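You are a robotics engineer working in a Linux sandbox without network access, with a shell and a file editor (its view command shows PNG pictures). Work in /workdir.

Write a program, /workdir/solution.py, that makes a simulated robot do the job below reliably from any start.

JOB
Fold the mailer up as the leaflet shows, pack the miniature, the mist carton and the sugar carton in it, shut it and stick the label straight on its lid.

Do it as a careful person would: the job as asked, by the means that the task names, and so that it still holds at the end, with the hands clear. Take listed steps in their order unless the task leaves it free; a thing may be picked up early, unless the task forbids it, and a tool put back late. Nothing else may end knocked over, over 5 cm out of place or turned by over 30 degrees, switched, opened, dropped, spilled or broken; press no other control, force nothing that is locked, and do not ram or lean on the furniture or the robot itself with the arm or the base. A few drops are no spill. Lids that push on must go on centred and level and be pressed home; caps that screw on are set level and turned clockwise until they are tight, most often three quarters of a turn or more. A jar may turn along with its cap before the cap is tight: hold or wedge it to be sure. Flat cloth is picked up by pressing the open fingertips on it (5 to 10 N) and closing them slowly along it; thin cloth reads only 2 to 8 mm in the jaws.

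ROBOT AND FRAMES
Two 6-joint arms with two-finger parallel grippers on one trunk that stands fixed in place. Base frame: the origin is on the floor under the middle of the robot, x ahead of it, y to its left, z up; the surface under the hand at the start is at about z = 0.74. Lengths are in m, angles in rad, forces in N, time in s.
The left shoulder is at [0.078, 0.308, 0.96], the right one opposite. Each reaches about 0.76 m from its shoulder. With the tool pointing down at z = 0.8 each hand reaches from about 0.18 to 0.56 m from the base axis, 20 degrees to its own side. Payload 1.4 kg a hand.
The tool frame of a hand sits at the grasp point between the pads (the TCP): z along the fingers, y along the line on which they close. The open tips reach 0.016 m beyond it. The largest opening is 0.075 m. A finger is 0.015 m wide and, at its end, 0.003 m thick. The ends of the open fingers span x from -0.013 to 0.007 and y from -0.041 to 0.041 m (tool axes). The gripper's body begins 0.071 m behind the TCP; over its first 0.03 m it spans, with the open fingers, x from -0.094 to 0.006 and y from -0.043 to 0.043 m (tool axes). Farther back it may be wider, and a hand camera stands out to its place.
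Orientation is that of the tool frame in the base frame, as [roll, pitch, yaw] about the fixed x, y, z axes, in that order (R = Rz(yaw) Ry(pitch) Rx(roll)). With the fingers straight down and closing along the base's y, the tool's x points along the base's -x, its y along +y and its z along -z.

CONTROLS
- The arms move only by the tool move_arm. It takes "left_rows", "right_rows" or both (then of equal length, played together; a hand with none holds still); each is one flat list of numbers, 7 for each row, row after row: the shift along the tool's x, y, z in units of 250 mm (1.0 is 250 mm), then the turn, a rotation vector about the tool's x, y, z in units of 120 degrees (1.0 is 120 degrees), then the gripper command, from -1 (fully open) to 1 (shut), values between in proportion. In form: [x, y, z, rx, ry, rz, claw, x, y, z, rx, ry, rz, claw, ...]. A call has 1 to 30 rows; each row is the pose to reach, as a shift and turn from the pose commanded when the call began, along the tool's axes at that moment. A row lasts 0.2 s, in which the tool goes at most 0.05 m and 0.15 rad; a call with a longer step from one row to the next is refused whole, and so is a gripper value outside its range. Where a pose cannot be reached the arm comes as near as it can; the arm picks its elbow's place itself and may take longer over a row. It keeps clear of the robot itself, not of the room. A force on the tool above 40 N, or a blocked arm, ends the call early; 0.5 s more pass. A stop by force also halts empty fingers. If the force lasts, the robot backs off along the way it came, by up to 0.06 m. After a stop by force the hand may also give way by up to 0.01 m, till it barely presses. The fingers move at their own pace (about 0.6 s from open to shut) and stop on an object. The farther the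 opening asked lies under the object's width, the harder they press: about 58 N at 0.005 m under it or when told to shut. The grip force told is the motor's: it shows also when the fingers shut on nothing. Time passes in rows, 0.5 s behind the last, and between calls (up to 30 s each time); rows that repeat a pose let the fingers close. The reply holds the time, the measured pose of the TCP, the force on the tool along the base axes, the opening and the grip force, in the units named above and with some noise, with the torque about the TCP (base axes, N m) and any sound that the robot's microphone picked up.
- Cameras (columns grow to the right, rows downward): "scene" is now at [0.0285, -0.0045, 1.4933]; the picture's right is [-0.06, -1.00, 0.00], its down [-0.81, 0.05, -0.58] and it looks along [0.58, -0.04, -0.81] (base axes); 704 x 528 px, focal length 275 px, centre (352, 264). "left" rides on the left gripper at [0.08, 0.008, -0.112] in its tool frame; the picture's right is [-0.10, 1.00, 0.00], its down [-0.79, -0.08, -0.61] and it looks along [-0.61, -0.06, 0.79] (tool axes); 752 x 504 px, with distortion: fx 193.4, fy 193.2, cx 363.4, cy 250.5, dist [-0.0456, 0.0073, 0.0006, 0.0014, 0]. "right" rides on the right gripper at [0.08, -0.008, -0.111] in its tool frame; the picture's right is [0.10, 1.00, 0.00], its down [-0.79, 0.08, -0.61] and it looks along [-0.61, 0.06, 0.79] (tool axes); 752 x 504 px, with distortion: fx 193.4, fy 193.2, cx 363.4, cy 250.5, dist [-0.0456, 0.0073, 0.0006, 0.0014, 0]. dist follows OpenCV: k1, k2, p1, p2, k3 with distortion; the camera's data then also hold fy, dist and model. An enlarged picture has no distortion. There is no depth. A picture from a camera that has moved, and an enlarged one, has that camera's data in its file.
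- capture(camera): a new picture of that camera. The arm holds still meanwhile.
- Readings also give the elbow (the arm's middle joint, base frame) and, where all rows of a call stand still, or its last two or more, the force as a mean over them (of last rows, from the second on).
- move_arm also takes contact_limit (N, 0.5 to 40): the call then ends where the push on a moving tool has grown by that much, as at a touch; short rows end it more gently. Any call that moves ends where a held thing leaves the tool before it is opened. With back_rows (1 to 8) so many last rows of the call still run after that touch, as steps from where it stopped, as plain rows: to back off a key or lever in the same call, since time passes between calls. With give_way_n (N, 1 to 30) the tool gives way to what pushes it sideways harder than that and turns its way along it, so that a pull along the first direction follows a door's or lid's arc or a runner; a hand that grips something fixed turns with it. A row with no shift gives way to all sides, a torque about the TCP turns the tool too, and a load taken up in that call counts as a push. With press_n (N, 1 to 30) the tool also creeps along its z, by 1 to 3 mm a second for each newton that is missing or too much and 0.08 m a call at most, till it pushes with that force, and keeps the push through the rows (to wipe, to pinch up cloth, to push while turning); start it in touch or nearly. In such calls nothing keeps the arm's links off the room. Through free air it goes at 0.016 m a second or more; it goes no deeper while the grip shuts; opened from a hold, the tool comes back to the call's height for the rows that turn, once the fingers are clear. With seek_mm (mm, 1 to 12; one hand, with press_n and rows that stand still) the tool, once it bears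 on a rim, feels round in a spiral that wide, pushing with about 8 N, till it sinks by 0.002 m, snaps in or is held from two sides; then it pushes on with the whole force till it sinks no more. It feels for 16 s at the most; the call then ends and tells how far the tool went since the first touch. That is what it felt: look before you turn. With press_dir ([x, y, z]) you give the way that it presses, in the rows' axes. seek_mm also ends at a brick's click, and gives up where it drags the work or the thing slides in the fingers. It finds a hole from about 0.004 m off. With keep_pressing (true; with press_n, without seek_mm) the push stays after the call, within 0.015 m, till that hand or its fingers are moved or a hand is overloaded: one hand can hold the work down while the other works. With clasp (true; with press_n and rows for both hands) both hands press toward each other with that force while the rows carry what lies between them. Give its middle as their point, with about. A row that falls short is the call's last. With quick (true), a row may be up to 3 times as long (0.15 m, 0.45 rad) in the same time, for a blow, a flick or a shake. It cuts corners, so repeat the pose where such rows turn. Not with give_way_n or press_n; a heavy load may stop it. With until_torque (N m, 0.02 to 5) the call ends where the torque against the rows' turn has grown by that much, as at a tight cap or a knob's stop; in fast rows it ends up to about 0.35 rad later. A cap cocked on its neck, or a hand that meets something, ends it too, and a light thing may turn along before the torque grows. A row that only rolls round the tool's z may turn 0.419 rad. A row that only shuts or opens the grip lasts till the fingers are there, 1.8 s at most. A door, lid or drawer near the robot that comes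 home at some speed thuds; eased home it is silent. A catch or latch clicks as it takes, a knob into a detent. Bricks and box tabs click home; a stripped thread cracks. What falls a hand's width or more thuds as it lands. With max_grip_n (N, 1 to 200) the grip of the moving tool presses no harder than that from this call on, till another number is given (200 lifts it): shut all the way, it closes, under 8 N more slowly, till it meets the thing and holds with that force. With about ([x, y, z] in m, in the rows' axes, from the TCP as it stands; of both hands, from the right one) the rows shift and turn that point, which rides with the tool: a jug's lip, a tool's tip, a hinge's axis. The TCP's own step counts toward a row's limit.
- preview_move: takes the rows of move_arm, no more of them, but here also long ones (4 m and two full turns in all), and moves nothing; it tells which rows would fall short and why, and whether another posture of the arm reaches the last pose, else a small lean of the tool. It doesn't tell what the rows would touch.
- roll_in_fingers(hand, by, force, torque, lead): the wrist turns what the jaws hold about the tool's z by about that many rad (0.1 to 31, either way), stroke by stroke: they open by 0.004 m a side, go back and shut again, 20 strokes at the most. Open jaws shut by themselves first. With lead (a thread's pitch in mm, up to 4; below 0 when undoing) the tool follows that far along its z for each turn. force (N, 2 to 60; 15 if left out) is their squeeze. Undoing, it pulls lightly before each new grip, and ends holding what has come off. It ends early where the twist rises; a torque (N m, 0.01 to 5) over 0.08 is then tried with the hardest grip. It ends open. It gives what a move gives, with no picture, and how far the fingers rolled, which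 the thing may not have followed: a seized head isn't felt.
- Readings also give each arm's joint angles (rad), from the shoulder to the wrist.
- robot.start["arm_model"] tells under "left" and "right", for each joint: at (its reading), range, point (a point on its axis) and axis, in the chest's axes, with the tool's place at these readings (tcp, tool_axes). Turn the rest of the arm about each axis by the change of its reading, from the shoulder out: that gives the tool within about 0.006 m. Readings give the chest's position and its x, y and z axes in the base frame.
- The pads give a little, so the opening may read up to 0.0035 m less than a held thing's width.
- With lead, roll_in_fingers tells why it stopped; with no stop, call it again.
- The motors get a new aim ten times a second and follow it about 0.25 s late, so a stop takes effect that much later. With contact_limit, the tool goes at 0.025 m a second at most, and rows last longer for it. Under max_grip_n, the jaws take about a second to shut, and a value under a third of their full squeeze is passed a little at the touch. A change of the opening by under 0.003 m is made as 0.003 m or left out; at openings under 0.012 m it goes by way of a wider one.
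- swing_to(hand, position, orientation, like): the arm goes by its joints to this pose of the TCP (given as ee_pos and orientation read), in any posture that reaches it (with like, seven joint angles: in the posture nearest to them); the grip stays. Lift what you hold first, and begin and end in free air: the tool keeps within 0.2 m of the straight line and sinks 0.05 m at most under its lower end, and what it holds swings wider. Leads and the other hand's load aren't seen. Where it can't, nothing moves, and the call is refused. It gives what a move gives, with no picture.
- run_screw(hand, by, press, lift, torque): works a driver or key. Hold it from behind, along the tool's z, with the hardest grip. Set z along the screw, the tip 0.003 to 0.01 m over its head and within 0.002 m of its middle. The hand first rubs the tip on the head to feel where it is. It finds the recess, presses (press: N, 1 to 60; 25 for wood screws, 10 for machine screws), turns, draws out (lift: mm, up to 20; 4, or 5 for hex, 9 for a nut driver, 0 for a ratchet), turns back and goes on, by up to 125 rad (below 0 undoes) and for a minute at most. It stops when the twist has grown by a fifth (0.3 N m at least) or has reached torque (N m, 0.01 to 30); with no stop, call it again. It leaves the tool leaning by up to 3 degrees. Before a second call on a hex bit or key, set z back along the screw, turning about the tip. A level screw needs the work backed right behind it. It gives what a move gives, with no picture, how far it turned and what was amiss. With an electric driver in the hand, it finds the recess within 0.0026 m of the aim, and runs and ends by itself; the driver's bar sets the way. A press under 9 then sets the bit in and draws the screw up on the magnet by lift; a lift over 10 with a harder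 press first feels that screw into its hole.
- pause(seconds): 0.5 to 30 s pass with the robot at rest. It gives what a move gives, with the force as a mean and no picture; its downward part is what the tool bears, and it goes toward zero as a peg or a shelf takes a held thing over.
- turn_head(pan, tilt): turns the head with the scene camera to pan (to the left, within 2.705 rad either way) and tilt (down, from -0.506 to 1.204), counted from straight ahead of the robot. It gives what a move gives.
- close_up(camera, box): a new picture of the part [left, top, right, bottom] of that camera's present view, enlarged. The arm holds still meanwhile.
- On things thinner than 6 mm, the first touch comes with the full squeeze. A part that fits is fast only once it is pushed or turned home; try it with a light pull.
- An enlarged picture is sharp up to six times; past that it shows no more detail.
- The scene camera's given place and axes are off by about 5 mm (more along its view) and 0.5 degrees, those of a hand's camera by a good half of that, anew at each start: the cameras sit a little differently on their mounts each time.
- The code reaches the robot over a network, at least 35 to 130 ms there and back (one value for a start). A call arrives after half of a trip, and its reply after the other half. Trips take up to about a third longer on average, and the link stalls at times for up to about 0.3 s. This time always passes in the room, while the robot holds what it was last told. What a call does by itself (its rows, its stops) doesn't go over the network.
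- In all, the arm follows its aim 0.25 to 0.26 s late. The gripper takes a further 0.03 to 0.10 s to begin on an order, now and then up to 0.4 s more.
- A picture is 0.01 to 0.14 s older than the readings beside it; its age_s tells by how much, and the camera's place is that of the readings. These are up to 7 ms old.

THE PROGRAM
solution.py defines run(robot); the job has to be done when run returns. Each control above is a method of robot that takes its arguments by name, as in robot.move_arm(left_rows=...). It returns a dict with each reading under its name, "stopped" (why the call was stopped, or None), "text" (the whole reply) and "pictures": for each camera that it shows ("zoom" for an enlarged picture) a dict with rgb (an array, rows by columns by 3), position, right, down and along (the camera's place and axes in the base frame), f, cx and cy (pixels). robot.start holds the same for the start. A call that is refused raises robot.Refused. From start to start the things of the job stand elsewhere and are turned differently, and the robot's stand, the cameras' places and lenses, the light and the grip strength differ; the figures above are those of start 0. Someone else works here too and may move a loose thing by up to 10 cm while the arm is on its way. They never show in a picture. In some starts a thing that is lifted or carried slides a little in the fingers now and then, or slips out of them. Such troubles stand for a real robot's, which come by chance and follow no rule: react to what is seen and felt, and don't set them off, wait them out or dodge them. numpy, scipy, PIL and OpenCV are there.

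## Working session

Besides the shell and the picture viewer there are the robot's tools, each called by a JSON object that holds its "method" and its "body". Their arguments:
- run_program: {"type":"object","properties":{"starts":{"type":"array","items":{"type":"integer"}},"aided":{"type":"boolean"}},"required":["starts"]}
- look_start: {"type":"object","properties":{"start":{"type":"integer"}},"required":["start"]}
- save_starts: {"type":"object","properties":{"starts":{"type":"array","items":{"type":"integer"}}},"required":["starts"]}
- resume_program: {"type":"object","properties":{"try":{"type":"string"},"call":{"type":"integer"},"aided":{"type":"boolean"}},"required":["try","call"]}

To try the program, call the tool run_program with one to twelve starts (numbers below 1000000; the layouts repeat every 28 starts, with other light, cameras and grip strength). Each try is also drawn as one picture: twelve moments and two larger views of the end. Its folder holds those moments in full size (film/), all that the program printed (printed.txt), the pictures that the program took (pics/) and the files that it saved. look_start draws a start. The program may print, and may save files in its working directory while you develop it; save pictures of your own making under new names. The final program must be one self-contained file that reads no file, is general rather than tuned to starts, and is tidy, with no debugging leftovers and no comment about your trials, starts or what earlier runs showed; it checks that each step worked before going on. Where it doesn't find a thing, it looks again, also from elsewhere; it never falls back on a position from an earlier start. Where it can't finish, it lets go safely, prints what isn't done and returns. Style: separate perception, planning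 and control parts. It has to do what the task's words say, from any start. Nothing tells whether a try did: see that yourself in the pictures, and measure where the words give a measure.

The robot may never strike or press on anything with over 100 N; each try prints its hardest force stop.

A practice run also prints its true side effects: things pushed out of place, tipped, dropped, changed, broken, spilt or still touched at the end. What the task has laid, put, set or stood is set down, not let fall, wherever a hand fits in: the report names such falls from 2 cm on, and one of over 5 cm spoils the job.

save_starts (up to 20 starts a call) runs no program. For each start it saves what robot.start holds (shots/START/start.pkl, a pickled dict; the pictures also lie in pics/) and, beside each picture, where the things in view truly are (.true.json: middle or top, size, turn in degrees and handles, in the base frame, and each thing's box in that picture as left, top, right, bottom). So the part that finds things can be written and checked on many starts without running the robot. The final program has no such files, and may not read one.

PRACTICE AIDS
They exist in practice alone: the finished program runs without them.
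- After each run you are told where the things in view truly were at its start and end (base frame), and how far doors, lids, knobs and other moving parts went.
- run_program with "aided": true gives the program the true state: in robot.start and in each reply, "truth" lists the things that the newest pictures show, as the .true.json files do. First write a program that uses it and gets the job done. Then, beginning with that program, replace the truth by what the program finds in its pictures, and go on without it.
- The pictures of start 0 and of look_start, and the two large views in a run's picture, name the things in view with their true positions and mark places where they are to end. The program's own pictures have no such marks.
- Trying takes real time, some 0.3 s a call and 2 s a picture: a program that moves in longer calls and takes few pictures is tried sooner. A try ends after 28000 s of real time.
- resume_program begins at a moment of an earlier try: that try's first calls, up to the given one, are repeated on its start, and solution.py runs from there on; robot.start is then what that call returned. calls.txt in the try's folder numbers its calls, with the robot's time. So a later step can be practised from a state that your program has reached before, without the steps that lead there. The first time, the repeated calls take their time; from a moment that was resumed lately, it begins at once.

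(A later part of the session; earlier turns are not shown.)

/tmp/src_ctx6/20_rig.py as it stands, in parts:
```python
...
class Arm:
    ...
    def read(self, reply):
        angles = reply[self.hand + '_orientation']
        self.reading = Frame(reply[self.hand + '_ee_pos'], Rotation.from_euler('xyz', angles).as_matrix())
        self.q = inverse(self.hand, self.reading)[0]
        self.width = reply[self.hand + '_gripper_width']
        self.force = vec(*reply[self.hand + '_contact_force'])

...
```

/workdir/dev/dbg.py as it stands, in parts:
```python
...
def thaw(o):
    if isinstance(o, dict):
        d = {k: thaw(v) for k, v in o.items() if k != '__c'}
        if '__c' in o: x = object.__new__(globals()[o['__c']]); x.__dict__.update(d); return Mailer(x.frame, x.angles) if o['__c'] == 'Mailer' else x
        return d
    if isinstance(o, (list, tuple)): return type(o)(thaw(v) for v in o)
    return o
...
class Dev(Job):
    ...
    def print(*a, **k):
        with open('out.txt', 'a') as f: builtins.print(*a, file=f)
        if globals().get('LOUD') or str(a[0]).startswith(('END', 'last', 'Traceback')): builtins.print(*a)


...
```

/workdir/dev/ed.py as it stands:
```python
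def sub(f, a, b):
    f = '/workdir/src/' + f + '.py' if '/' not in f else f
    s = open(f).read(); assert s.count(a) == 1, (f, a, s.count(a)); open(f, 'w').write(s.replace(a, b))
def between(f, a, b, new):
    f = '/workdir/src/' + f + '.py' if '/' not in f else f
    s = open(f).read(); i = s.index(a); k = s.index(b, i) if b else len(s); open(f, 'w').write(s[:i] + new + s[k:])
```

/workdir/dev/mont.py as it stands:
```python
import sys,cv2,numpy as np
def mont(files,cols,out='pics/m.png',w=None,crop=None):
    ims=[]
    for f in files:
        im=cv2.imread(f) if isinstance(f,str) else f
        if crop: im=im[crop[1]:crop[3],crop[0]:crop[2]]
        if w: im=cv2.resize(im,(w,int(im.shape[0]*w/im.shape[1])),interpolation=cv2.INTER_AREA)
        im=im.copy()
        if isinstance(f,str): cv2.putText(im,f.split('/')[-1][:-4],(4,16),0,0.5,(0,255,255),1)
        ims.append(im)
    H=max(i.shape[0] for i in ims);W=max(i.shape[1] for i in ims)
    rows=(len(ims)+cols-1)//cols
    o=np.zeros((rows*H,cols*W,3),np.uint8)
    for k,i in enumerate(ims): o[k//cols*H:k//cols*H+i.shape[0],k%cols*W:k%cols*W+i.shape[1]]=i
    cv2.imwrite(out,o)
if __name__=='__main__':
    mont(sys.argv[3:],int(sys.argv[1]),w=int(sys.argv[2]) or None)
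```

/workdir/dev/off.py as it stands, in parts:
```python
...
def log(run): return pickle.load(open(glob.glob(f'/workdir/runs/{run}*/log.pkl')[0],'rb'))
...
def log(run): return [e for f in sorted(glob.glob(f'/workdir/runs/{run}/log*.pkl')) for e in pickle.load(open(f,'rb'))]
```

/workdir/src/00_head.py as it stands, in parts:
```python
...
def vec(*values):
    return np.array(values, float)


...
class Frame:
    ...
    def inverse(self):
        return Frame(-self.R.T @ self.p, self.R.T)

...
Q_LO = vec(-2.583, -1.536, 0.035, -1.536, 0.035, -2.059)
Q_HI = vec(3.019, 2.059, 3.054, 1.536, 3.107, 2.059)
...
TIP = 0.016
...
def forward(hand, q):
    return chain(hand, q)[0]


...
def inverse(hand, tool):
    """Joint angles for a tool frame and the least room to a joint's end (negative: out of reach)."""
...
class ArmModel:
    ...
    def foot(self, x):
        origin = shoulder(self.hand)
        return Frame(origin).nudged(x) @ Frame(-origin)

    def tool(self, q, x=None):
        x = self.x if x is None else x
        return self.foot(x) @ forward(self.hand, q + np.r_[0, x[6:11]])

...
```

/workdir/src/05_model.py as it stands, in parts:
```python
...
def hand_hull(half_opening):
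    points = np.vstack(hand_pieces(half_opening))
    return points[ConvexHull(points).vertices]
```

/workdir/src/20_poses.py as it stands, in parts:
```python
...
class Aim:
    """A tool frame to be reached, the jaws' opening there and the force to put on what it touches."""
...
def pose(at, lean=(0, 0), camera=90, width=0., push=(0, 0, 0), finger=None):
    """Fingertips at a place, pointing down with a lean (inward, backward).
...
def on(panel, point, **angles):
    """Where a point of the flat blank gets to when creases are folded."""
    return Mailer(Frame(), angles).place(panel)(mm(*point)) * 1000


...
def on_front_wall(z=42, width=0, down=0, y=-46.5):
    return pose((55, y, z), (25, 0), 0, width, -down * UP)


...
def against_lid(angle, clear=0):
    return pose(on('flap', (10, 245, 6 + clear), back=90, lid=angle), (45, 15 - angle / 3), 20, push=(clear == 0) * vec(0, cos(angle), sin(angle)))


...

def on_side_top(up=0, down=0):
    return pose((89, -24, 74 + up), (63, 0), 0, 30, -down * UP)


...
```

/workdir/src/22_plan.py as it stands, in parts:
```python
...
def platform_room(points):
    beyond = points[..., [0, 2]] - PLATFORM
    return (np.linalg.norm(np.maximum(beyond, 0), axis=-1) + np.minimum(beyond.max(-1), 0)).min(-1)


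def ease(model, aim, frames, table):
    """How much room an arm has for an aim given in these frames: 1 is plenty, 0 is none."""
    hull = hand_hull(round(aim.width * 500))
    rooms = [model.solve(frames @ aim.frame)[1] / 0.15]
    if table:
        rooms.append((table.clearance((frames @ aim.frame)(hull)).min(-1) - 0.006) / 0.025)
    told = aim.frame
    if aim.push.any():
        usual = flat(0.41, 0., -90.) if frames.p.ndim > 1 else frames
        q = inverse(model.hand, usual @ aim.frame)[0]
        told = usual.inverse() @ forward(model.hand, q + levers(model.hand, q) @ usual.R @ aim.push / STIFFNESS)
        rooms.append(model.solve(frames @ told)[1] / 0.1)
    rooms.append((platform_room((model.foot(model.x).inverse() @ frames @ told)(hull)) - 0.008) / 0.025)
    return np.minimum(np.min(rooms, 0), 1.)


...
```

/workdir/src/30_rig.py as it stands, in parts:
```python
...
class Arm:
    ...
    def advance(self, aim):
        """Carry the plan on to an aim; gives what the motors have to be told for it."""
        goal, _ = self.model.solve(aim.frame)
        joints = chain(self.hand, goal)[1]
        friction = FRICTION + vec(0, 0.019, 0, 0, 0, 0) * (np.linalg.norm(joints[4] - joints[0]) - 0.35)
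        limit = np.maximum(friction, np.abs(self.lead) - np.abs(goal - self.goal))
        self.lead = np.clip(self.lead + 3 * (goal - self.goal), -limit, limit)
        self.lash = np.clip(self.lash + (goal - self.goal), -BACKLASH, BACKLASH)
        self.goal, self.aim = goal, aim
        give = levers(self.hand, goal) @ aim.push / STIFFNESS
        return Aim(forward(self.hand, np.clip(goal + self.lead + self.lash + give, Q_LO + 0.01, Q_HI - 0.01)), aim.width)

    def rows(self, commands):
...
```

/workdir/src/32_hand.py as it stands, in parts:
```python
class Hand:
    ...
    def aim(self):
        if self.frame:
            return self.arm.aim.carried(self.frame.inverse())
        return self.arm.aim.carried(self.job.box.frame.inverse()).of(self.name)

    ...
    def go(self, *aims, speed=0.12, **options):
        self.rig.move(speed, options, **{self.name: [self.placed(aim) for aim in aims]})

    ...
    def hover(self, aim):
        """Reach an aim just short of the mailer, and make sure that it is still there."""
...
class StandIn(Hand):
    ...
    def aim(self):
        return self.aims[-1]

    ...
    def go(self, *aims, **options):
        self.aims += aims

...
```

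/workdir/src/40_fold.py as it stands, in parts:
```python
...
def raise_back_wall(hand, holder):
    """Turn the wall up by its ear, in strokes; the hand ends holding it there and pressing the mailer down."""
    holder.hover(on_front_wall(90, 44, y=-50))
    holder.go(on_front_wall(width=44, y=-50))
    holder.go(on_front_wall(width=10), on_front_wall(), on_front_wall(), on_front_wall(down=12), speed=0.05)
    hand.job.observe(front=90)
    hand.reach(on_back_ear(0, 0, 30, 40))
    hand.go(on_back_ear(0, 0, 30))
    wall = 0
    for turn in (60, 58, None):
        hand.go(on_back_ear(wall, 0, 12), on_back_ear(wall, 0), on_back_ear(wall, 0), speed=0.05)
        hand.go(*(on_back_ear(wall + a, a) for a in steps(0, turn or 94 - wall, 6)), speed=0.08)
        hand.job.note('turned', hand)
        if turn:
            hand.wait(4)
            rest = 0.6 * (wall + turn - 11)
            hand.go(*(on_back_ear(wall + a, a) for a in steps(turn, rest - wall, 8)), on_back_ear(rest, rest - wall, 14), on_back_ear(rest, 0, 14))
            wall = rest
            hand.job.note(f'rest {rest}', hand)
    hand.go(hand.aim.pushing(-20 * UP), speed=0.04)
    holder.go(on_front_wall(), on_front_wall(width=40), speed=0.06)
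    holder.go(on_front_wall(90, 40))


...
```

```bash
cd /workdir && cat dev/off.py dev/dry.py dev/clicks.py; cat src/05_model.py | sed -n 1,166p
```

```text
import sys,os,glob,json,time
for f in sorted(glob.glob('/workdir/src/*.py'))+['/workdir/dev/dbg.py']: exec(compile(open(f).read(),f,'exec'))
sys.path.insert(0,'/workdir/dev')
from mont import mont
def lastrun(): return sorted(glob.glob('/workdir/runs/*'))[-1]
def bgr(v): return cv2.cvtColor(v.rgb,cv2.COLOR_RGB2BGR)
def loadview(png):
    j=json.load(open(png[:-4]+'.json')); j['rgb']=cv2.cvtColor(cv2.imread(png),cv2.COLOR_BGR2RGB); return View(j)
def truth(i):
    T={}
    for c in ['scene','right','left']:
        for t in json.load(open(f'/workdir/shots/{i}/pics/000_{c}.true.json'))['things']: T[t['name']]=t
    return T
def dots(im,uv,col=(0,0,255),r=1):
    for u in np.atleast_2d(uv):
        if np.abs(u).max()<3000: cv2.circle(im,tuple(np.round(u*8).astype(int)),r*8,col,-1,cv2.LINE_AA,3)
def survey(s):
    D=pickle.load(open(f'/workdir/runs/062_start{s}/survey.pkl','rb')); D['v']={k:View(p) for k,p in D['pics'].items()}
    E=Frame(*D['eye'])
    for k,v in D['v'].items():
        if v.dist is None: v.frame=E@v.frame
    D['B']=Frame(*D['blank']); return D
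SV=(0,4,6,11,13,15,16)
def unpack_view(d): return View({**d,'rgb':cv2.imdecode(np.frombuffer(d['png'],np.uint8),1)})
def log(run): return pickle.load(open(glob.glob(f'/workdir/runs/{run}*/log.pkl')[0],'rb'))
class Still:
    Refused=Exception
    def __init__(s,start): s.start=start
def job(run,n):
    st=pickle.load(open(glob.glob(f'/workdir/runs/{run}/state{n}.pkl')[0],'rb')); j=Dev(Still(st['reply']))
    j.rig.__dict__.update(thaw(st['rig'])); j.__dict__.update(thaw(st['job'])); j.hands=[Hand(j,h) for h in HANDS]; j.L,j.R=j.hands; return j
def log(run): return [e for f in sorted(glob.glob(f'/workdir/runs/{run}/log*.pkl')) for e in pickle.load(open(f,'rb'))]
exec(open('/workdir/dev/off.py').read())
class Fake:
    Refused=Exception
    def __init__(s):
        s.F={h:parked(ArmModel(h)).frame for h in HANDS}; s.w={h:OPEN for h in HANDS}; s.t=0; s.block=0; s.clamped=False; s.start=s.rep(); s.click=False
    def rep(s,text=''):
        r={'t':s.t,'stopped':None,'text':text}
        for h in HANDS:
            r[h+'_ee_pos']=s.F[h].p; r[h+'_orientation']=Rotation.from_matrix(s.F[h].R).as_euler('xyz'); r[h+'_gripper_width']=s.w[h]; r[h+'_contact_force']=[0,0,0]
        return r
    def preview_move(s,**k): return {'text':''}
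    def pause(s,seconds): s.t+=seconds; return s.rep()
    def move_arm(s,**k):
        for h in HANDS:
            if h+'_rows' in k:
                r=np.reshape(k[h+'_rows'],(-1,7)); n=len(r); r=r[-1]; s.F[h]=s.F[h]@Frame(r[:3]*.25,rotv(r[3:6]*np.radians(120))); w=(1-r[6])*OPEN/2
                if h=='left' and s.block:
                    if w<s.block: w=s.block; s.clamped=True
                    elif s.clamped: s.block=0; s.clamped=False
                s.w[h]=w
        s.t+=0.2*n+0.65
        return s.rep('heard: click' if any(abs(w-0.032)<1e-4 for w in s.w.values()) and np.random.rand()<0.7 else '')
class Dry(Dev):
    verbose=False
    def keep(s): pass
    def trace(s,*a): pass
    def note(s,t,*h):
        if t and not h and not t.startswith(("take","felt")) and (not t.startswith('places') or s.step==0): print('  ',s.step,t)
    def observe(s,d=(),**e): s.box=s.box.folded(**e)
    def locate_label(s): pass
    def label_offset(s,e): return Frame()
    def locate(s,n): return s.cartons[n]
    def locate_from_hand(s,n): s.rig.robot.r.block=s.cartons[n].size[1]; return s.cartons[n]
    def begin(s,k): s.step=k; s.t0=time.process_time()
    def end(s,k):
        if time.process_time()-s.t0>8: print('  slow',k,round(time.process_time()-s.t0))
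def drag_carton(job,name,real=drag_carton):
    c=job.cartons[name]; s=choose_drag(job.obstacles('left',without=name),c)[1]; real(job,name); job.cartons[name]=Block(Frame(s)@c.frame,c.size); print('drag',name,s)
Hand.lag=np.zeros(3)
lies_in=lid_is_down=lambda *a:True
label_offset=lambda *a:Frame()
Rig.settle=lambda *a,**k:None
def dry(run):
    n=min(int(f.split('state')[-1][:-4]) for f in glob.glob(f'/workdir/runs/{run}/state*.pkl')); s=job(run,n); j=Dry(Fake())
    for k in ('tint','label','table','box','cartons','tilt','skew'): setattr(j,k,getattr(s,k))
    for h in HANDS: j.rig.arms[h].model.x=s.models[h].x; j.rig.arms[h].restart(j.rig.arms[h].command)
    print('START',run,j.tilt,j.skew); t=time.process_time()
    try: j.work()
    except Trouble as e: print('END',e)
    print('sim',round(j.rig.reply['t']),'calls',j.rig.robot.n,'cpu',round(time.process_time()-t))
if __name__=='__main__':
    for i in sys.argv[1:]: dry(i)
exec(open('/workdir/dev/off.py').read())
for run in sys.argv[1:]:
    L=log(run); txt=open(f'/workdir/runs/{run}/out.txt').read(); cl=[int(x) for x in re.findall(r'#(\d+) heard: .{0,12}click',txt)]
    for st,s,h in ((5,'L','left'),(6,'R','right')):
        out=''; last=0
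        for e in L:
            if e['step']==st and (e['tag']==150 or str(e['tag']).startswith(('out','down'))):
                b=thaw(e['true']); a=thaw(e['arms'])[h]; sg=-1 if s=='L' else 1
                tip=min((b.frame.inverse()(a.tool(vec(0,k*(a.width/2+.0015),TIP)))*1000*vec(sg,1,1) for k in (1,-1)),key=lambda p:p[0])
                tab=b.frame.inverse()(b.place('inner'+s)(mm(sg*234,0,1.5)))*1000
                out+=f" {'*' if any(last<c<=e['n'] for c in cl) and last else ''}{str(e['tag'])[:1]}[{b.angles['top'+s]:.0f},{b.angles['inner'+s]:.0f} f{tip[0]:.0f},{tip[1]:.0f},{tip[2]:.0f} t{abs(tab[0]):.1f},{tab[2]:.1f}]"; last=e['n']
        if out: print(run[4:],s,out)


# ----------------------------------------------------------------------------------------------
# The mailer and the hands as shapes
# ----------------------------------------------------------------------------------------------

def mirrored(half):
    return half + [(-x, y) for x, y in half[::-1]]


def panel_table():
    """Each panel's parent, a point of its crease, the way it runs from there, and its outline (mm, lying flat)."""
    table = {
        'floor': (None, (0, 0), (0, 1), mirrored([(93.3, -46.5), (93.3, 46.5)])),
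        'front': ('floor', (0, -46.5), (0, -1),
                  mirrored([(3, -102.3), (9, -106.5), (11, -113), (90.5, -113), (90.5, -46.5)])),
        'back': ('floor', (0, 46.5), (0, 1), mirrored([(90.5, 46.5), (90.5, 113.5)])),
        'lid': ('back', (0, 113.5), (0, 1), mirrored([(82.7, 113.5), (82.7, 203.4)])),
        'flap': ('lid', (0, 203.4), (0, 1), mirrored([(78, 203.4), (78, 241), (76, 250), (71, 258), (63, 263), (54, 265)]))}
    ear = [(90, 50), (128, 50), (132, 54), (132, 95.3), (107, 110.5), (90, 111.5)]
    for side, s in (('L', -1), ('R', 1)):
        for name, parent, crease, outline in (
                ('front ear', 'front', 90, [(x, -y) for x, y in ear[::-1]]),
                ('back ear', 'back', 90, ear),
                ('outer', 'floor', 93.3, [(93.3, -48), (160.4, -48), (160.4, 48), (93.3, 48)]),
                ('top', 'outer' + side, 160.4, [(160.4, -44.3), (167.3, -44.2), (167.3, 44.2), (160.4, 44.3)]),
                ('inner', 'top' + side, 167.3, [(167.3, -44.2), (231.5, -41), (231.5, 41), (167.3, 44.2)]),
                ('wing', 'lid', 82.4, [(82.4, 116), (92, 117), (102, 120.3), (112, 126), (122, 133.8), (131, 142.5),
                                       (139.7, 153.5), (139.7, 176.5), (82.4, 196.5)])):
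            table[name + side] = (parent, (s * crease, 0), (s, 0), [(s * x, y) for x, y in outline[::s]])
    return {name: (parent, mm(*crease, 1.5), vec(*way, 0), np.array([(x, y, 1.5) for x, y in outline]) / 1000)
            for name, (parent, crease, way, outline) in table.items()}


def lattice(low, high, step):
    axes = [np.linspace(a, b, max(2, int(np.ceil((b - a) / step)) + 1) if b > a else 1) for a, b in zip(low, high)]
    return np.stack(np.meshgrid(*axes), -1).reshape(-1, 3)


def filled(polygon, step):
    """Points all over a level polygon."""
    border = np.float32(1000 * polygon[:, :2])
    inside = [p for p in lattice(polygon.min(0), polygon.max(0), step)
              if cv2.pointPolygonTest(border, (1000 * p[0], 1000 * p[1]), True) > -0.1]
    return np.vstack([polygon, inside])


PANELS = panel_table()
PANEL_POINTS = {name: filled(panel[3], 0.009) for name, panel in PANELS.items()}


class Mailer:
    """The floor's frame on the table and how far each crease is folded (degrees)."""

    def __init__(self, frame, angles=None):
        self.frame, self.angles = frame, {**dict.fromkeys(list(PANELS)[1:], 0.), **(angles or {})}
        self.places = {'floor': frame}

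    def folded(self, **angles):
        return Mailer(self.frame, {**self.angles, **angles})

    @property
    def shut(self):
        return self.angles['lid'] > 75

    @property
    def stands_open(self):
        return self.angles['innerL'] > 60 and not self.shut

    @property
    def loose(self):
        """The creases that nothing holds at a known angle."""
        if self.angles['innerL'] > 60:
            return [] if self.shut else ['lid'] + [name for name in ('flap', 'wingL', 'wingR') if self.angles[name] > 20]
        return [name for name, angle in self.angles.items() if max(angle, self.angles.get(PANELS[name][0], 0)) > 20]

    def place(self, name):
        """What carries a panel from the flat blank's axes to where it is."""
        if name not in self.places:
            parent, crease, way, _ = PANELS[name]
            turn = rotv(np.radians(self.angles[name]) * vec(way[1], -way[0], 0))
            self.places[name] = self.place(parent) @ Frame(crease - turn @ crease, turn)
        return self.places[name]

    def outline(self, name):
        return self.place(name)(PANELS[name][3])

    @property
    def corners(self):
        return np.vstack([self.outline(name) for name in PANELS])

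    @property
    def points(self):
        return np.vstack([self.place(name)(points) for name, points in PANEL_POINTS.items()])


CARTONS = {'miniature': mm(98, 48, 20), 'mist carton': mm(98, 30, 17), 'sugar carton': mm(70, 50, 16)}
LABEL, FEEDER = mm(48, 66, 0), mm(120, 118, 75)


class Block:
    """A box that stands level; its frame lies in the middle of its foot."""

    def __init__(self, frame, size):
        self.frame, self.size = frame, np.array(size, float)

    @property
    def corners(self):
        return self.frame(lattice((-0.5, -0.5, 0), (0.5, 0.5, 1), 1) * self.size)

    @property
    def points(self):
        return self.frame(lattice(self.size * (-0.5, -0.5, 0), self.size * (0.5, 0.5, 1), 0.009))

    def distance(self, points):
        """How far points are from it; negative inside."""
        beyond = np.abs(self.frame.inverse()(points) - self.size * (0, 0, 0.5)) - self.size / 2
        beyond[..., 2] = points[..., 2] - self.frame.p[2] - self.size[2]
        return np.linalg.norm(np.maximum(beyond, 0), axis=-1) + np.minimum(beyond.max(-1), 0)


def feeder_under(label):
    return Block(label @ Frame(vec(0, 0.05, -FEEDER[2])), FEEDER)


class Table:
    """The table's front and left edges, and what stands on it: the feeder, and the leaflet or the wall behind."""

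    ACROSS = np.arange(-0.75, 0.75, 0.005)

    def __init__(self, front, left, far, feeder):
        self.front, self.left, self.feeder = front, left, feeder
        far = np.where(self.ACROSS < left - 0.02, far, np.interp(left - 0.02, self.ACROSS, far))
        self.far = grey_erosion(far, structure=-3 * np.abs(np.arange(-0.1, 0.101, 0.005)))

    def inside(self, points):
        """How far points lie inside the edges."""
        return np.minimum(points[..., 0] - self.front, self.left - points[..., 1])

    def clearance(self, points):
        """How far points are from what stands on the table."""
        behind = np.interp(points[..., 1], self.ACROSS, self.far) + 0.15 * (points[..., 2] - TABLE) - points[..., 0]
        return np.minimum(behind, self.feeder.distance(points))


# Height over the fingertip, the finger's two edges (tool x) and its thickness there, in mm.
FINGER = np.array([(0, -6, 4, 2.5), (4, -11, 6, 3), (16, -22, 6, 4.5), (28, -34, 6, 6), (48, -58, 6, 14), (60, -78, 6, 19),
                   (68, -98, 6, 22), (86, -98, 6, 22)]) / 1000


@lru_cache(maxsize=None)
def hand_pieces(half_opening):
    """Points on the fingers, the body, the motor, the camera and its stalk in the tool's frame (opening in mm)."""
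    finger = []
    for up in np.r_[0:0.03:0.005, 0.03:0.087:0.008]:
        a, b, thick = (np.interp(up, FINGER[:, 0], FINGER[:, k]) for k in (1, 2, 3))
        finger += [(x, half_opening / 1000 + t, TIP - up) for x in np.linspace(a, b, 2 + int((b - a) / 0.014)) for t in (0, thick)]
    motor = [(-0.044 + 0.03 * cos(a), 0.03 * sin(a), z) for a in range(0, 360, 45) for z in np.arange(-0.2, -0.095, 0.02)]
    return [np.array(finger), finger * vec(1, -1, 1), lattice(mm(-94, -43, -100), mm(6, 43, -71), 0.018), np.array(motor),
            lattice(mm(62, -26, -140), mm(104, 26, -100), 0.02), lattice(mm(-15, -8, -140), mm(75, 8, -125), 0.02)]


@lru_cache(maxsize=None)
def hand_hull(half_opening):
    points = np.vstack(hand_pieces(half_opening))
    return points[ConvexHull(points).vertices]
```

```bash
cd /workdir && cat > /tmp/a.py <<'E'
exec(open('/workdir/dev/off.py').read())
for run in ['075_start%d'%i for i in (0,1,2,4,13,14)]:
    L=log(run); out=''
    for e in L:
        if e['step']==13 and e['true']:
            b=thaw(e['true']); a=thaw(e['arms'])['left']
            if a.aim.push[2]<-5:
                tips=[b.frame.inverse()(a.tool(vec(0,k*(a.width/2+.0015),TIP)))*1000*vec(-1,1,1) for k in (1,-1)]
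                lag=b.frame.R.T@a.lag*1000*vec(-1,1,1)
                out+=f"\n  {e['tag']} tips {np.round(tips[0])} {np.round(tips[1])} lag {np.round(lag)}"
    print(run,out)
E
python3 /tmp/a.py
```

```text
075_start0 
  observe tips [ 45. -46.  41.] [ 45. -51.  41.] lag [-1.  4.  5.]
  observe tips [ 88. -13.  70.] [ 88. -46.  71.] lag [-1.  3.  4.]
  tucked tips [ 86. -15.  70.] [ 86. -48.  70.] lag [1. 5. 4.]
  astride tips [ 82. -15.  69.] [ 87. -48.  70.] lag [-0.  4.  4.]
  67 tips [ 82. -15.  70.] [ 86. -48.  70.] lag [-0.  4.  4.]
075_start1 
  observe tips [94. -5. 70.] [ 94. -38.  70.] lag [-4. -1.  4.]
  tucked tips [ 93. -11.  67.] [ 93. -44.  68.] lag [-3.  5.  6.]
  astride tips [94. -8. 68.] [ 96. -41.  67.] lag [-4.  1.  7.]
  67 tips [93. -6. 69.] [ 95. -39.  68.] lag [-3. -1.  6.]
075_start2 
  observe tips [133. -51.   5.] [129. -83.  11.] lag [-41.  42.  66.]
  tucked tips [137. -62.   5.] [135. -94.  11.] lag [-43.  42.  66.]
  observe tips [134. -53.   5.] [131. -85.  11.] lag [-42.  45.  66.]
  tucked tips [135. -69.   5.] [ 133. -101.   11.] lag [-44.  45.  66.]
  observe tips [ 48. -45.  45.] [ 48. -51.  45.] lag [-1.  1.  1.]
  observe tips [140. -51.   4.] [136. -82.  10.] lag [-48.  44.  67.]
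  tucked tips [145. -62.   3.] [144. -94.  10.] lag [-52.  42.  67.]
075_start4 
  observe tips [ 47. -49.  42.] [ 47. -54.  42.] lag [-2.  4.  4.]
  observe tips [ 93. -14.  70.] [ 92. -46.  71.] lag [-4.  5.  4.]
  tucked tips [ 92. -15.  69.] [ 92. -47.  70.] lag [-3.  8.  5.]
  astride tips [ 95. -22.  68.] [ 98. -54.  69.] lag [-5. 13.  5.]
  67 tips [ 95. -19.  68.] [ 98. -51.  69.] lag [-5. 11.  5.]
075_start13 
  observe tips [91. -8. 71.] [ 90. -41.  72.] lag [-2.  1.  2.]
  tucked tips [ 91. -12.  70.] [ 91. -45.  71.] lag [-2.  4.  3.]
  astride tips [ 91. -10.  71.] [ 93. -43.  71.] lag [-2.  2.  3.]
  67 tips [92. -9. 71.] [ 94. -42.  71.] lag [-2.  1.  3.]
075_start14 
  observe tips [ 46. -46.  43.] [ 46. -52.  43.] lag [-1.  4.  3.]
  observe tips [ 92. -15.  67.] [ 92. -47.  68.] lag [-3.  8.  7.]
  tucked tips [ 91. -24.  66.] [ 92. -56.  67.] lag [-3. 17.  7.]
  astride tips [ 92. -26.  66.] [ 95. -58.  68.] lag [-4. 17.  7.]
  67 tips [ 91. -17.  68.] [ 94. -49.  68.] lag [-3.  7.  6.]
```

```bash
cd /workdir && cp -r src /tmp/src075 && cat > /tmp/e.py <<'E'
exec(open('/workdir/dev/ed.py').read())
sub('30_rig','''        return Aim(forward(self.hand, np.clip(goal + self.lead + self.lash + give, Q_LO + 0.01, Q_HI - 0.01)), aim.width)
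''','''        for share in np.linspace(1, 0, 21):
            told = forward(self.hand, np.clip(goal + self.lead + self.lash + share * give, Q_LO + 0.01, Q_HI - 0.01))
            if platform_room(told(hand_hull(0))) > 0.004:
                break
        return Aim(told, aim.width)
''')
sub('22_plan','''    rooms.append((platform_room((model.foot(model.x).inverse() @ frames @ told)(hull)) - 0.008) / 0.025)
''','''    margin = 0.008 + 0.0006 * np.linalg.norm(aim.push)
    rooms.append((platform_room((model.foot(model.x).inverse() @ frames @ told)(hull)) - margin) / 0.025)
''')
sub('20_poses',"on('flap', (10, 245, 6 + clear), back=90, lid=angle)","on('flap', (-40, 245, 6 + clear), back=90, lid=angle)")
sub('20_poses','''def on_side_top(up=0, down=0):
    return pose((89, -24, 74 + up)''','''def on_side_top(x, up=0, down=0):
    return pose((x, -24, 74 + up)''')
sub('40_fold','''    holder.hover(on_front_wall(90, 44, y=-50))
    holder.go(on_front_wall(width=44, y=-50))''','''    holder.hover(on_front_wall(90, 44, y=-50))
    holder.go(on_front_wall(width=44, y=-50))''')
E
python3 /tmp/e.py; cat > /tmp/a.py <<'E'
exec(open('/workdir/dev/off.py').read())
for run in ['075_start%d'%i for i in (0,1,2,4,7,10,13,14,17)]:
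    L=log(run); out=''
    for e in L:
        if e['step']==5 and e['true'] and e['tag'] in ('observe','turned','lid back','raised','90',150):
            b=thaw(e['true']); s=thaw(e['seen']); A=b.angles; d=s.frame.inverse()@b.frame
            out+=f" {str(e['tag'])[:4]}[F{A['front']:.0f} B{A['back']:.0f} y{d.p[1]*1000:.0f}]"
            if e['tag']==150: break
    print(run[4:],out)
E
python3 /tmp/a.py; python3 dev/clicks.py 075_start{0,1,2,4,7,10,13,14,17} | grep ' L ' | cut -c1-330
```

```text
start0  obse[F89 B-0 y0] obse[F90 B0 y-0] turn[F92 B58 y-0] turn[F90 B84 y-0] turn[F91 B88 y-0] obse[F91 B88 y1] lid [F91 B88 y1] obse[F91 B88 y1] rais[F88 B63 y1] obse[F88 B88 y0] 90[F88 B88 y-2] 150[F88 B88 y-2]
start1  obse[F88 B-0 y-2] obse[F88 B-0 y-2] obse[F88 B-0 y0] obse[F88 B-0 y-0] obse[F90 B0 y-0] turn[F93 B57 y-1] turn[F90 B84 y-1] turn[F91 B89 y-1] obse[F88 B90 y-1] lid [F88 B91 y1] obse[F88 B91 y-1] rais[F87 B64 y1] obse[F87 B88 y-1] 90[F87 B88 y-3] 150[F87 B88 y-3]
start2  obse[F89 B-0 y-1] obse[F89 B-0 y-1] obse[F88 B0 y-2] obse[F88 B0 y-2] obse[F90 B-0 y-1] turn[F93 B56 y-3] turn[F90 B84 y-2] turn[F91 B90 y-2] obse[F91 B90 y-1] lid [F91 B90 y-2] obse[F91 B90 y-2] rais[F88 B64 y0] obse[F88 B91 y-2] 90[F88 B91 y-6] 150[F88 B91 y-5]
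start4  obse[F87 B-0 y-0] obse[F90 B0 y0] turn[F93 B56 y-2] turn[F90 B83 y-1] turn[F91 B89 y-1] obse[F87 B90 y-1] lid [F87 B90 y0] obse[F87 B90 y-0] rais[F86 B65 y2] obse[F86 B88 y1] 90[F86 B88 y-2] 150[F86 B88 y-2]
start7  obse[F88 B-0 y-0] obse[F88 B-0 y-0] obse[F88 B-0 y0] obse[F88 B-0 y0] obse[F90 B0 y0] turn[F93 B58 y-2] turn[F90 B85 y-1] turn[F92 B89 y-1] obse[F90 B91 y-1] lid [F90 B91 y-1] obse[F90 B91 y-1] rais[F88 B64 y1] obse[F88 B91 y1] 90[F88 B91 y-5] 150[F88 B91 y-5]
start10  obse[F88 B-0 y-0] obse[F91 B0 y-0] turn[F93 B58 y-1] turn[F91 B85 y-1] turn[F91 B91 y-1] obse[F88 B91 y-1] lid [F87 B91 y3] obse[F87 B91 y-1] rais[F87 B65 y0] obse[F87 B90 y0] 90[F87 B90 y-3] 150[F87 B90 y-4]
start13  obse[F88 B-0 y-1] obse[F90 B-0 y-1] turn[F93 B58 y-2] turn[F90 B85 y-2] turn[F92 B89 y-2] obse[F91 B90 y-2] lid [F91 B90 y-2] obse[F91 B90 y-1] rais[F87 B64 y-1] obse[F87 B90 y-1] 90[F87 B90 y-5] 150[F87 B90 y-5]
start14  obse[F89 B-0 y-1] obse[F89 B-0 y-1] obse[F89 B-0 y-0] obse[F89 B-0 y-1] obse[F90 B0 y-0] turn[F93 B57 y-1] turn[F92 B83 y-1] turn[F92 B88 y-1] obse[F92 B88 y-1] lid [F92 B87 y-2] obse[F92 B87 y-2] rais[F88 B61 y-2] obse[F88 B88 y-1] 90[F88 B88 y-5] 150[F88 B88 y-5]
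start17  obse[F88 B-0 y-1] obse[F90 B-0 y-1] turn[F93 B58 y-1] turn[F92 B84 y-1] turn[F92 B88 y-2] obse[F86 B88 y-14] obse[F86 B40 y-30] obse[F84 B39 y-26] obse[F84 B39 y-22] obse[F84 B39 y-25] obse[F84 B39 y-25] obse[F84 B39 y-30] obse[F85 B39 y-27] obse[F85 B39 y-20] obse[F85 B39 y-17] obse[F82 B38 y-21] obse[F86 B38 y-14] obse[F85 B38 y-13] obse[F84 B38 y-12] obse[F83 B38 y-14] obse[F83 B38 y-19] obse[F83 B38 y-18] obse[F83 B37 y-13] obse[F83 B38 y-19] obse[F83 B38 y-18] obse[F83 B37 y-11] obse[F84 B38 y-17] obse[F84 B38 y-19] obse[F84 B38 y-17] obse[F84 B38 y-19] obse[F84 B38 y-11] obse[F84 B38 y-18] obse[F84 B38 y-18] obse[F84 B38 y-19] obse[F84 B38 y-12] obse[F84 B38 y-19] obse[F85 B38 y-19] obse[F85 B38 y-18] obse[F85 B38 y-19] obse[F85 B38 y-10] obse[F85 B38 y-18] obse[F85 B38 y-16] obse[F85 B38 y-18] obse[F85 B38 y-8] obse[F85 B37 y-17] obse[F85 B37 y-17] obse[F85 B37 y-17] obse[F85 B37 y-11] obse[F85 B37 y-9] obse[F85 B37 y-8] obse[F85 B37 y-5] obse[F85 B37 y-16] obse[F85 B37 y-7] obse[F86 B37 y-14] obse[F86 B37 y-14] obse[F86 B37 y-6] obse[F86 B37 y-14] obse[F86 B37 y-13] obse[F86 B37 y-14] obse[F86 B37 y-2] obse[F85 B37 y-14] obse[F86 B37 y-8] obse[F86 B37 y-8] obse[F86 B37 y-8] obse[F86 B37 y-7] obse[F86 B37 y-10] obse[F86 B37 y-9] obse[F86 B37 y-2] obse[F86 B37 y-8] obse[F86 B37 y-11] obse[F86 B37 y-11] obse[F86 B37 y-1] obse[F86 B37 y-6] obse[F86 B37 y-6] obse[F86 B37 y-9] obse[F86 B37 y-3] obse[F86 B37 y-5] obse[F86 B37 y-7] obse[F86 B37 y-9] obse[F86 B37 y-1] obse[F86 B37 y-8] obse[F86 B37 y-6] obse[F86 B37 y-9] obse[F86 B37 y0] obse[F85 B38 y-9] obse[F86 B37 y-7] obse[F86 B37 y-9] obse[F86 B37 y-8] obse[F86 B37 y-2] obse[F85 B37 y-8] obse[F85 B37 y-4] obse[F85 B37 y-7] obse[F85 B37 y-7] obse[F85 B37 y-1] obse[F85 B37 y1] obse[F85 B37 y3]
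start0 L  1[99,55 f63,6,27 t57.6,7.2] o[97,66 f80,2,32 t66.0,4.8] d[96,66 f81,-1,27 t66.2,4.7] o[76,95 f86,0,32 t76.1,4.6] d[76,96 f87,-4,23 t76.8,4.6] o[70,110 f92,-4,24 t86.9,4.3] *d[80,100 f93,-9,9 t87.0,3.1]
start1 L  1[99,56 f63,7,27 t57.7,7.2] o[70,110 f89,7,29 t86.9,4.3] *d[80,100 f90,6,17 t86.9,3.1]
start2 L  1[99,57 f66,13,29 t59.2,6.5] o[96,66 f80,8,33 t66.0,4.8] d[96,67 f80,4,29 t66.4,4.7] o[78,92 f84,8,33 t74.8,4.6] d[77,94 f86,4,27 t75.8,4.6] o[70,110 f91,5,30 t86.8,4.3] d[79,101 f91,-2,14 t86.9,3.2]
start4 L  1[99,56 f64,6,29 t57.4,7.3] o[70,110 f91,2,29 t86.9,4.2] *d[81,100 f92,-2,18 t86.8,3.1]
start7 L  1[68,96 f70,9,27 t67.9,7.1] o[67,113 f92,9,28 t86.8,4.6] d[68,112 f92,5,19 t86.9,4.5] o[68,112 f93,7,24 t86.9,4.5] d[68,112 f92,6,18 t86.8,4.5] o[67,113 f93,7,25 t86.8,4.6] d[68,112 f92,3,17 t86.9,4.5]
start10 L  1[98,54 f62,10,28 t55.9,8.2] o[96,66 f78,6,30 t66.2,4.7] d[95,68 f80,3,26 t66.6,4.7] o[89,76 f80,4,30 t69.1,4.7] d[87,79 f82,1,25 t70.2,4.7] o[69,110 f88,5,29 t85.5,4.4] d[72,108 f93,-3,12 t87.0,4.1] o[73,107 f91,-1,23 t86.8,3.9] d[74,106 f92,-5,10 t86.9,3.8]
start13 L  1[99,56 f64,13,28 t58.1,7.0] o[97,65 f78,8,32 t65.9,4.7] d[96,66 f80,4,28 t66.2,4.7] o[95,68 f81,5,34 t66.6,4.7] d[94,69 f82,0,29 t66.8,4.7] o[70,107 f89,1,32 t82.8,4.5] *d[82,99 f93,-10,10 t86.9,2.9]
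start14 L  1[99,57 f64,11,28 t58.7,6.8] o[97,65 f78,7,31 t65.9,4.8] d[96,66 f79,3,27 t66.2,4.7] o[81,87 f83,7,32 t72.9,4.7] d[80,90 f82,2,25 t74.2,4.6] o[70,110 f90,3,28 t86.9,4.3] *d[82,98 f91,-3,12 t86.9,2.9]
```

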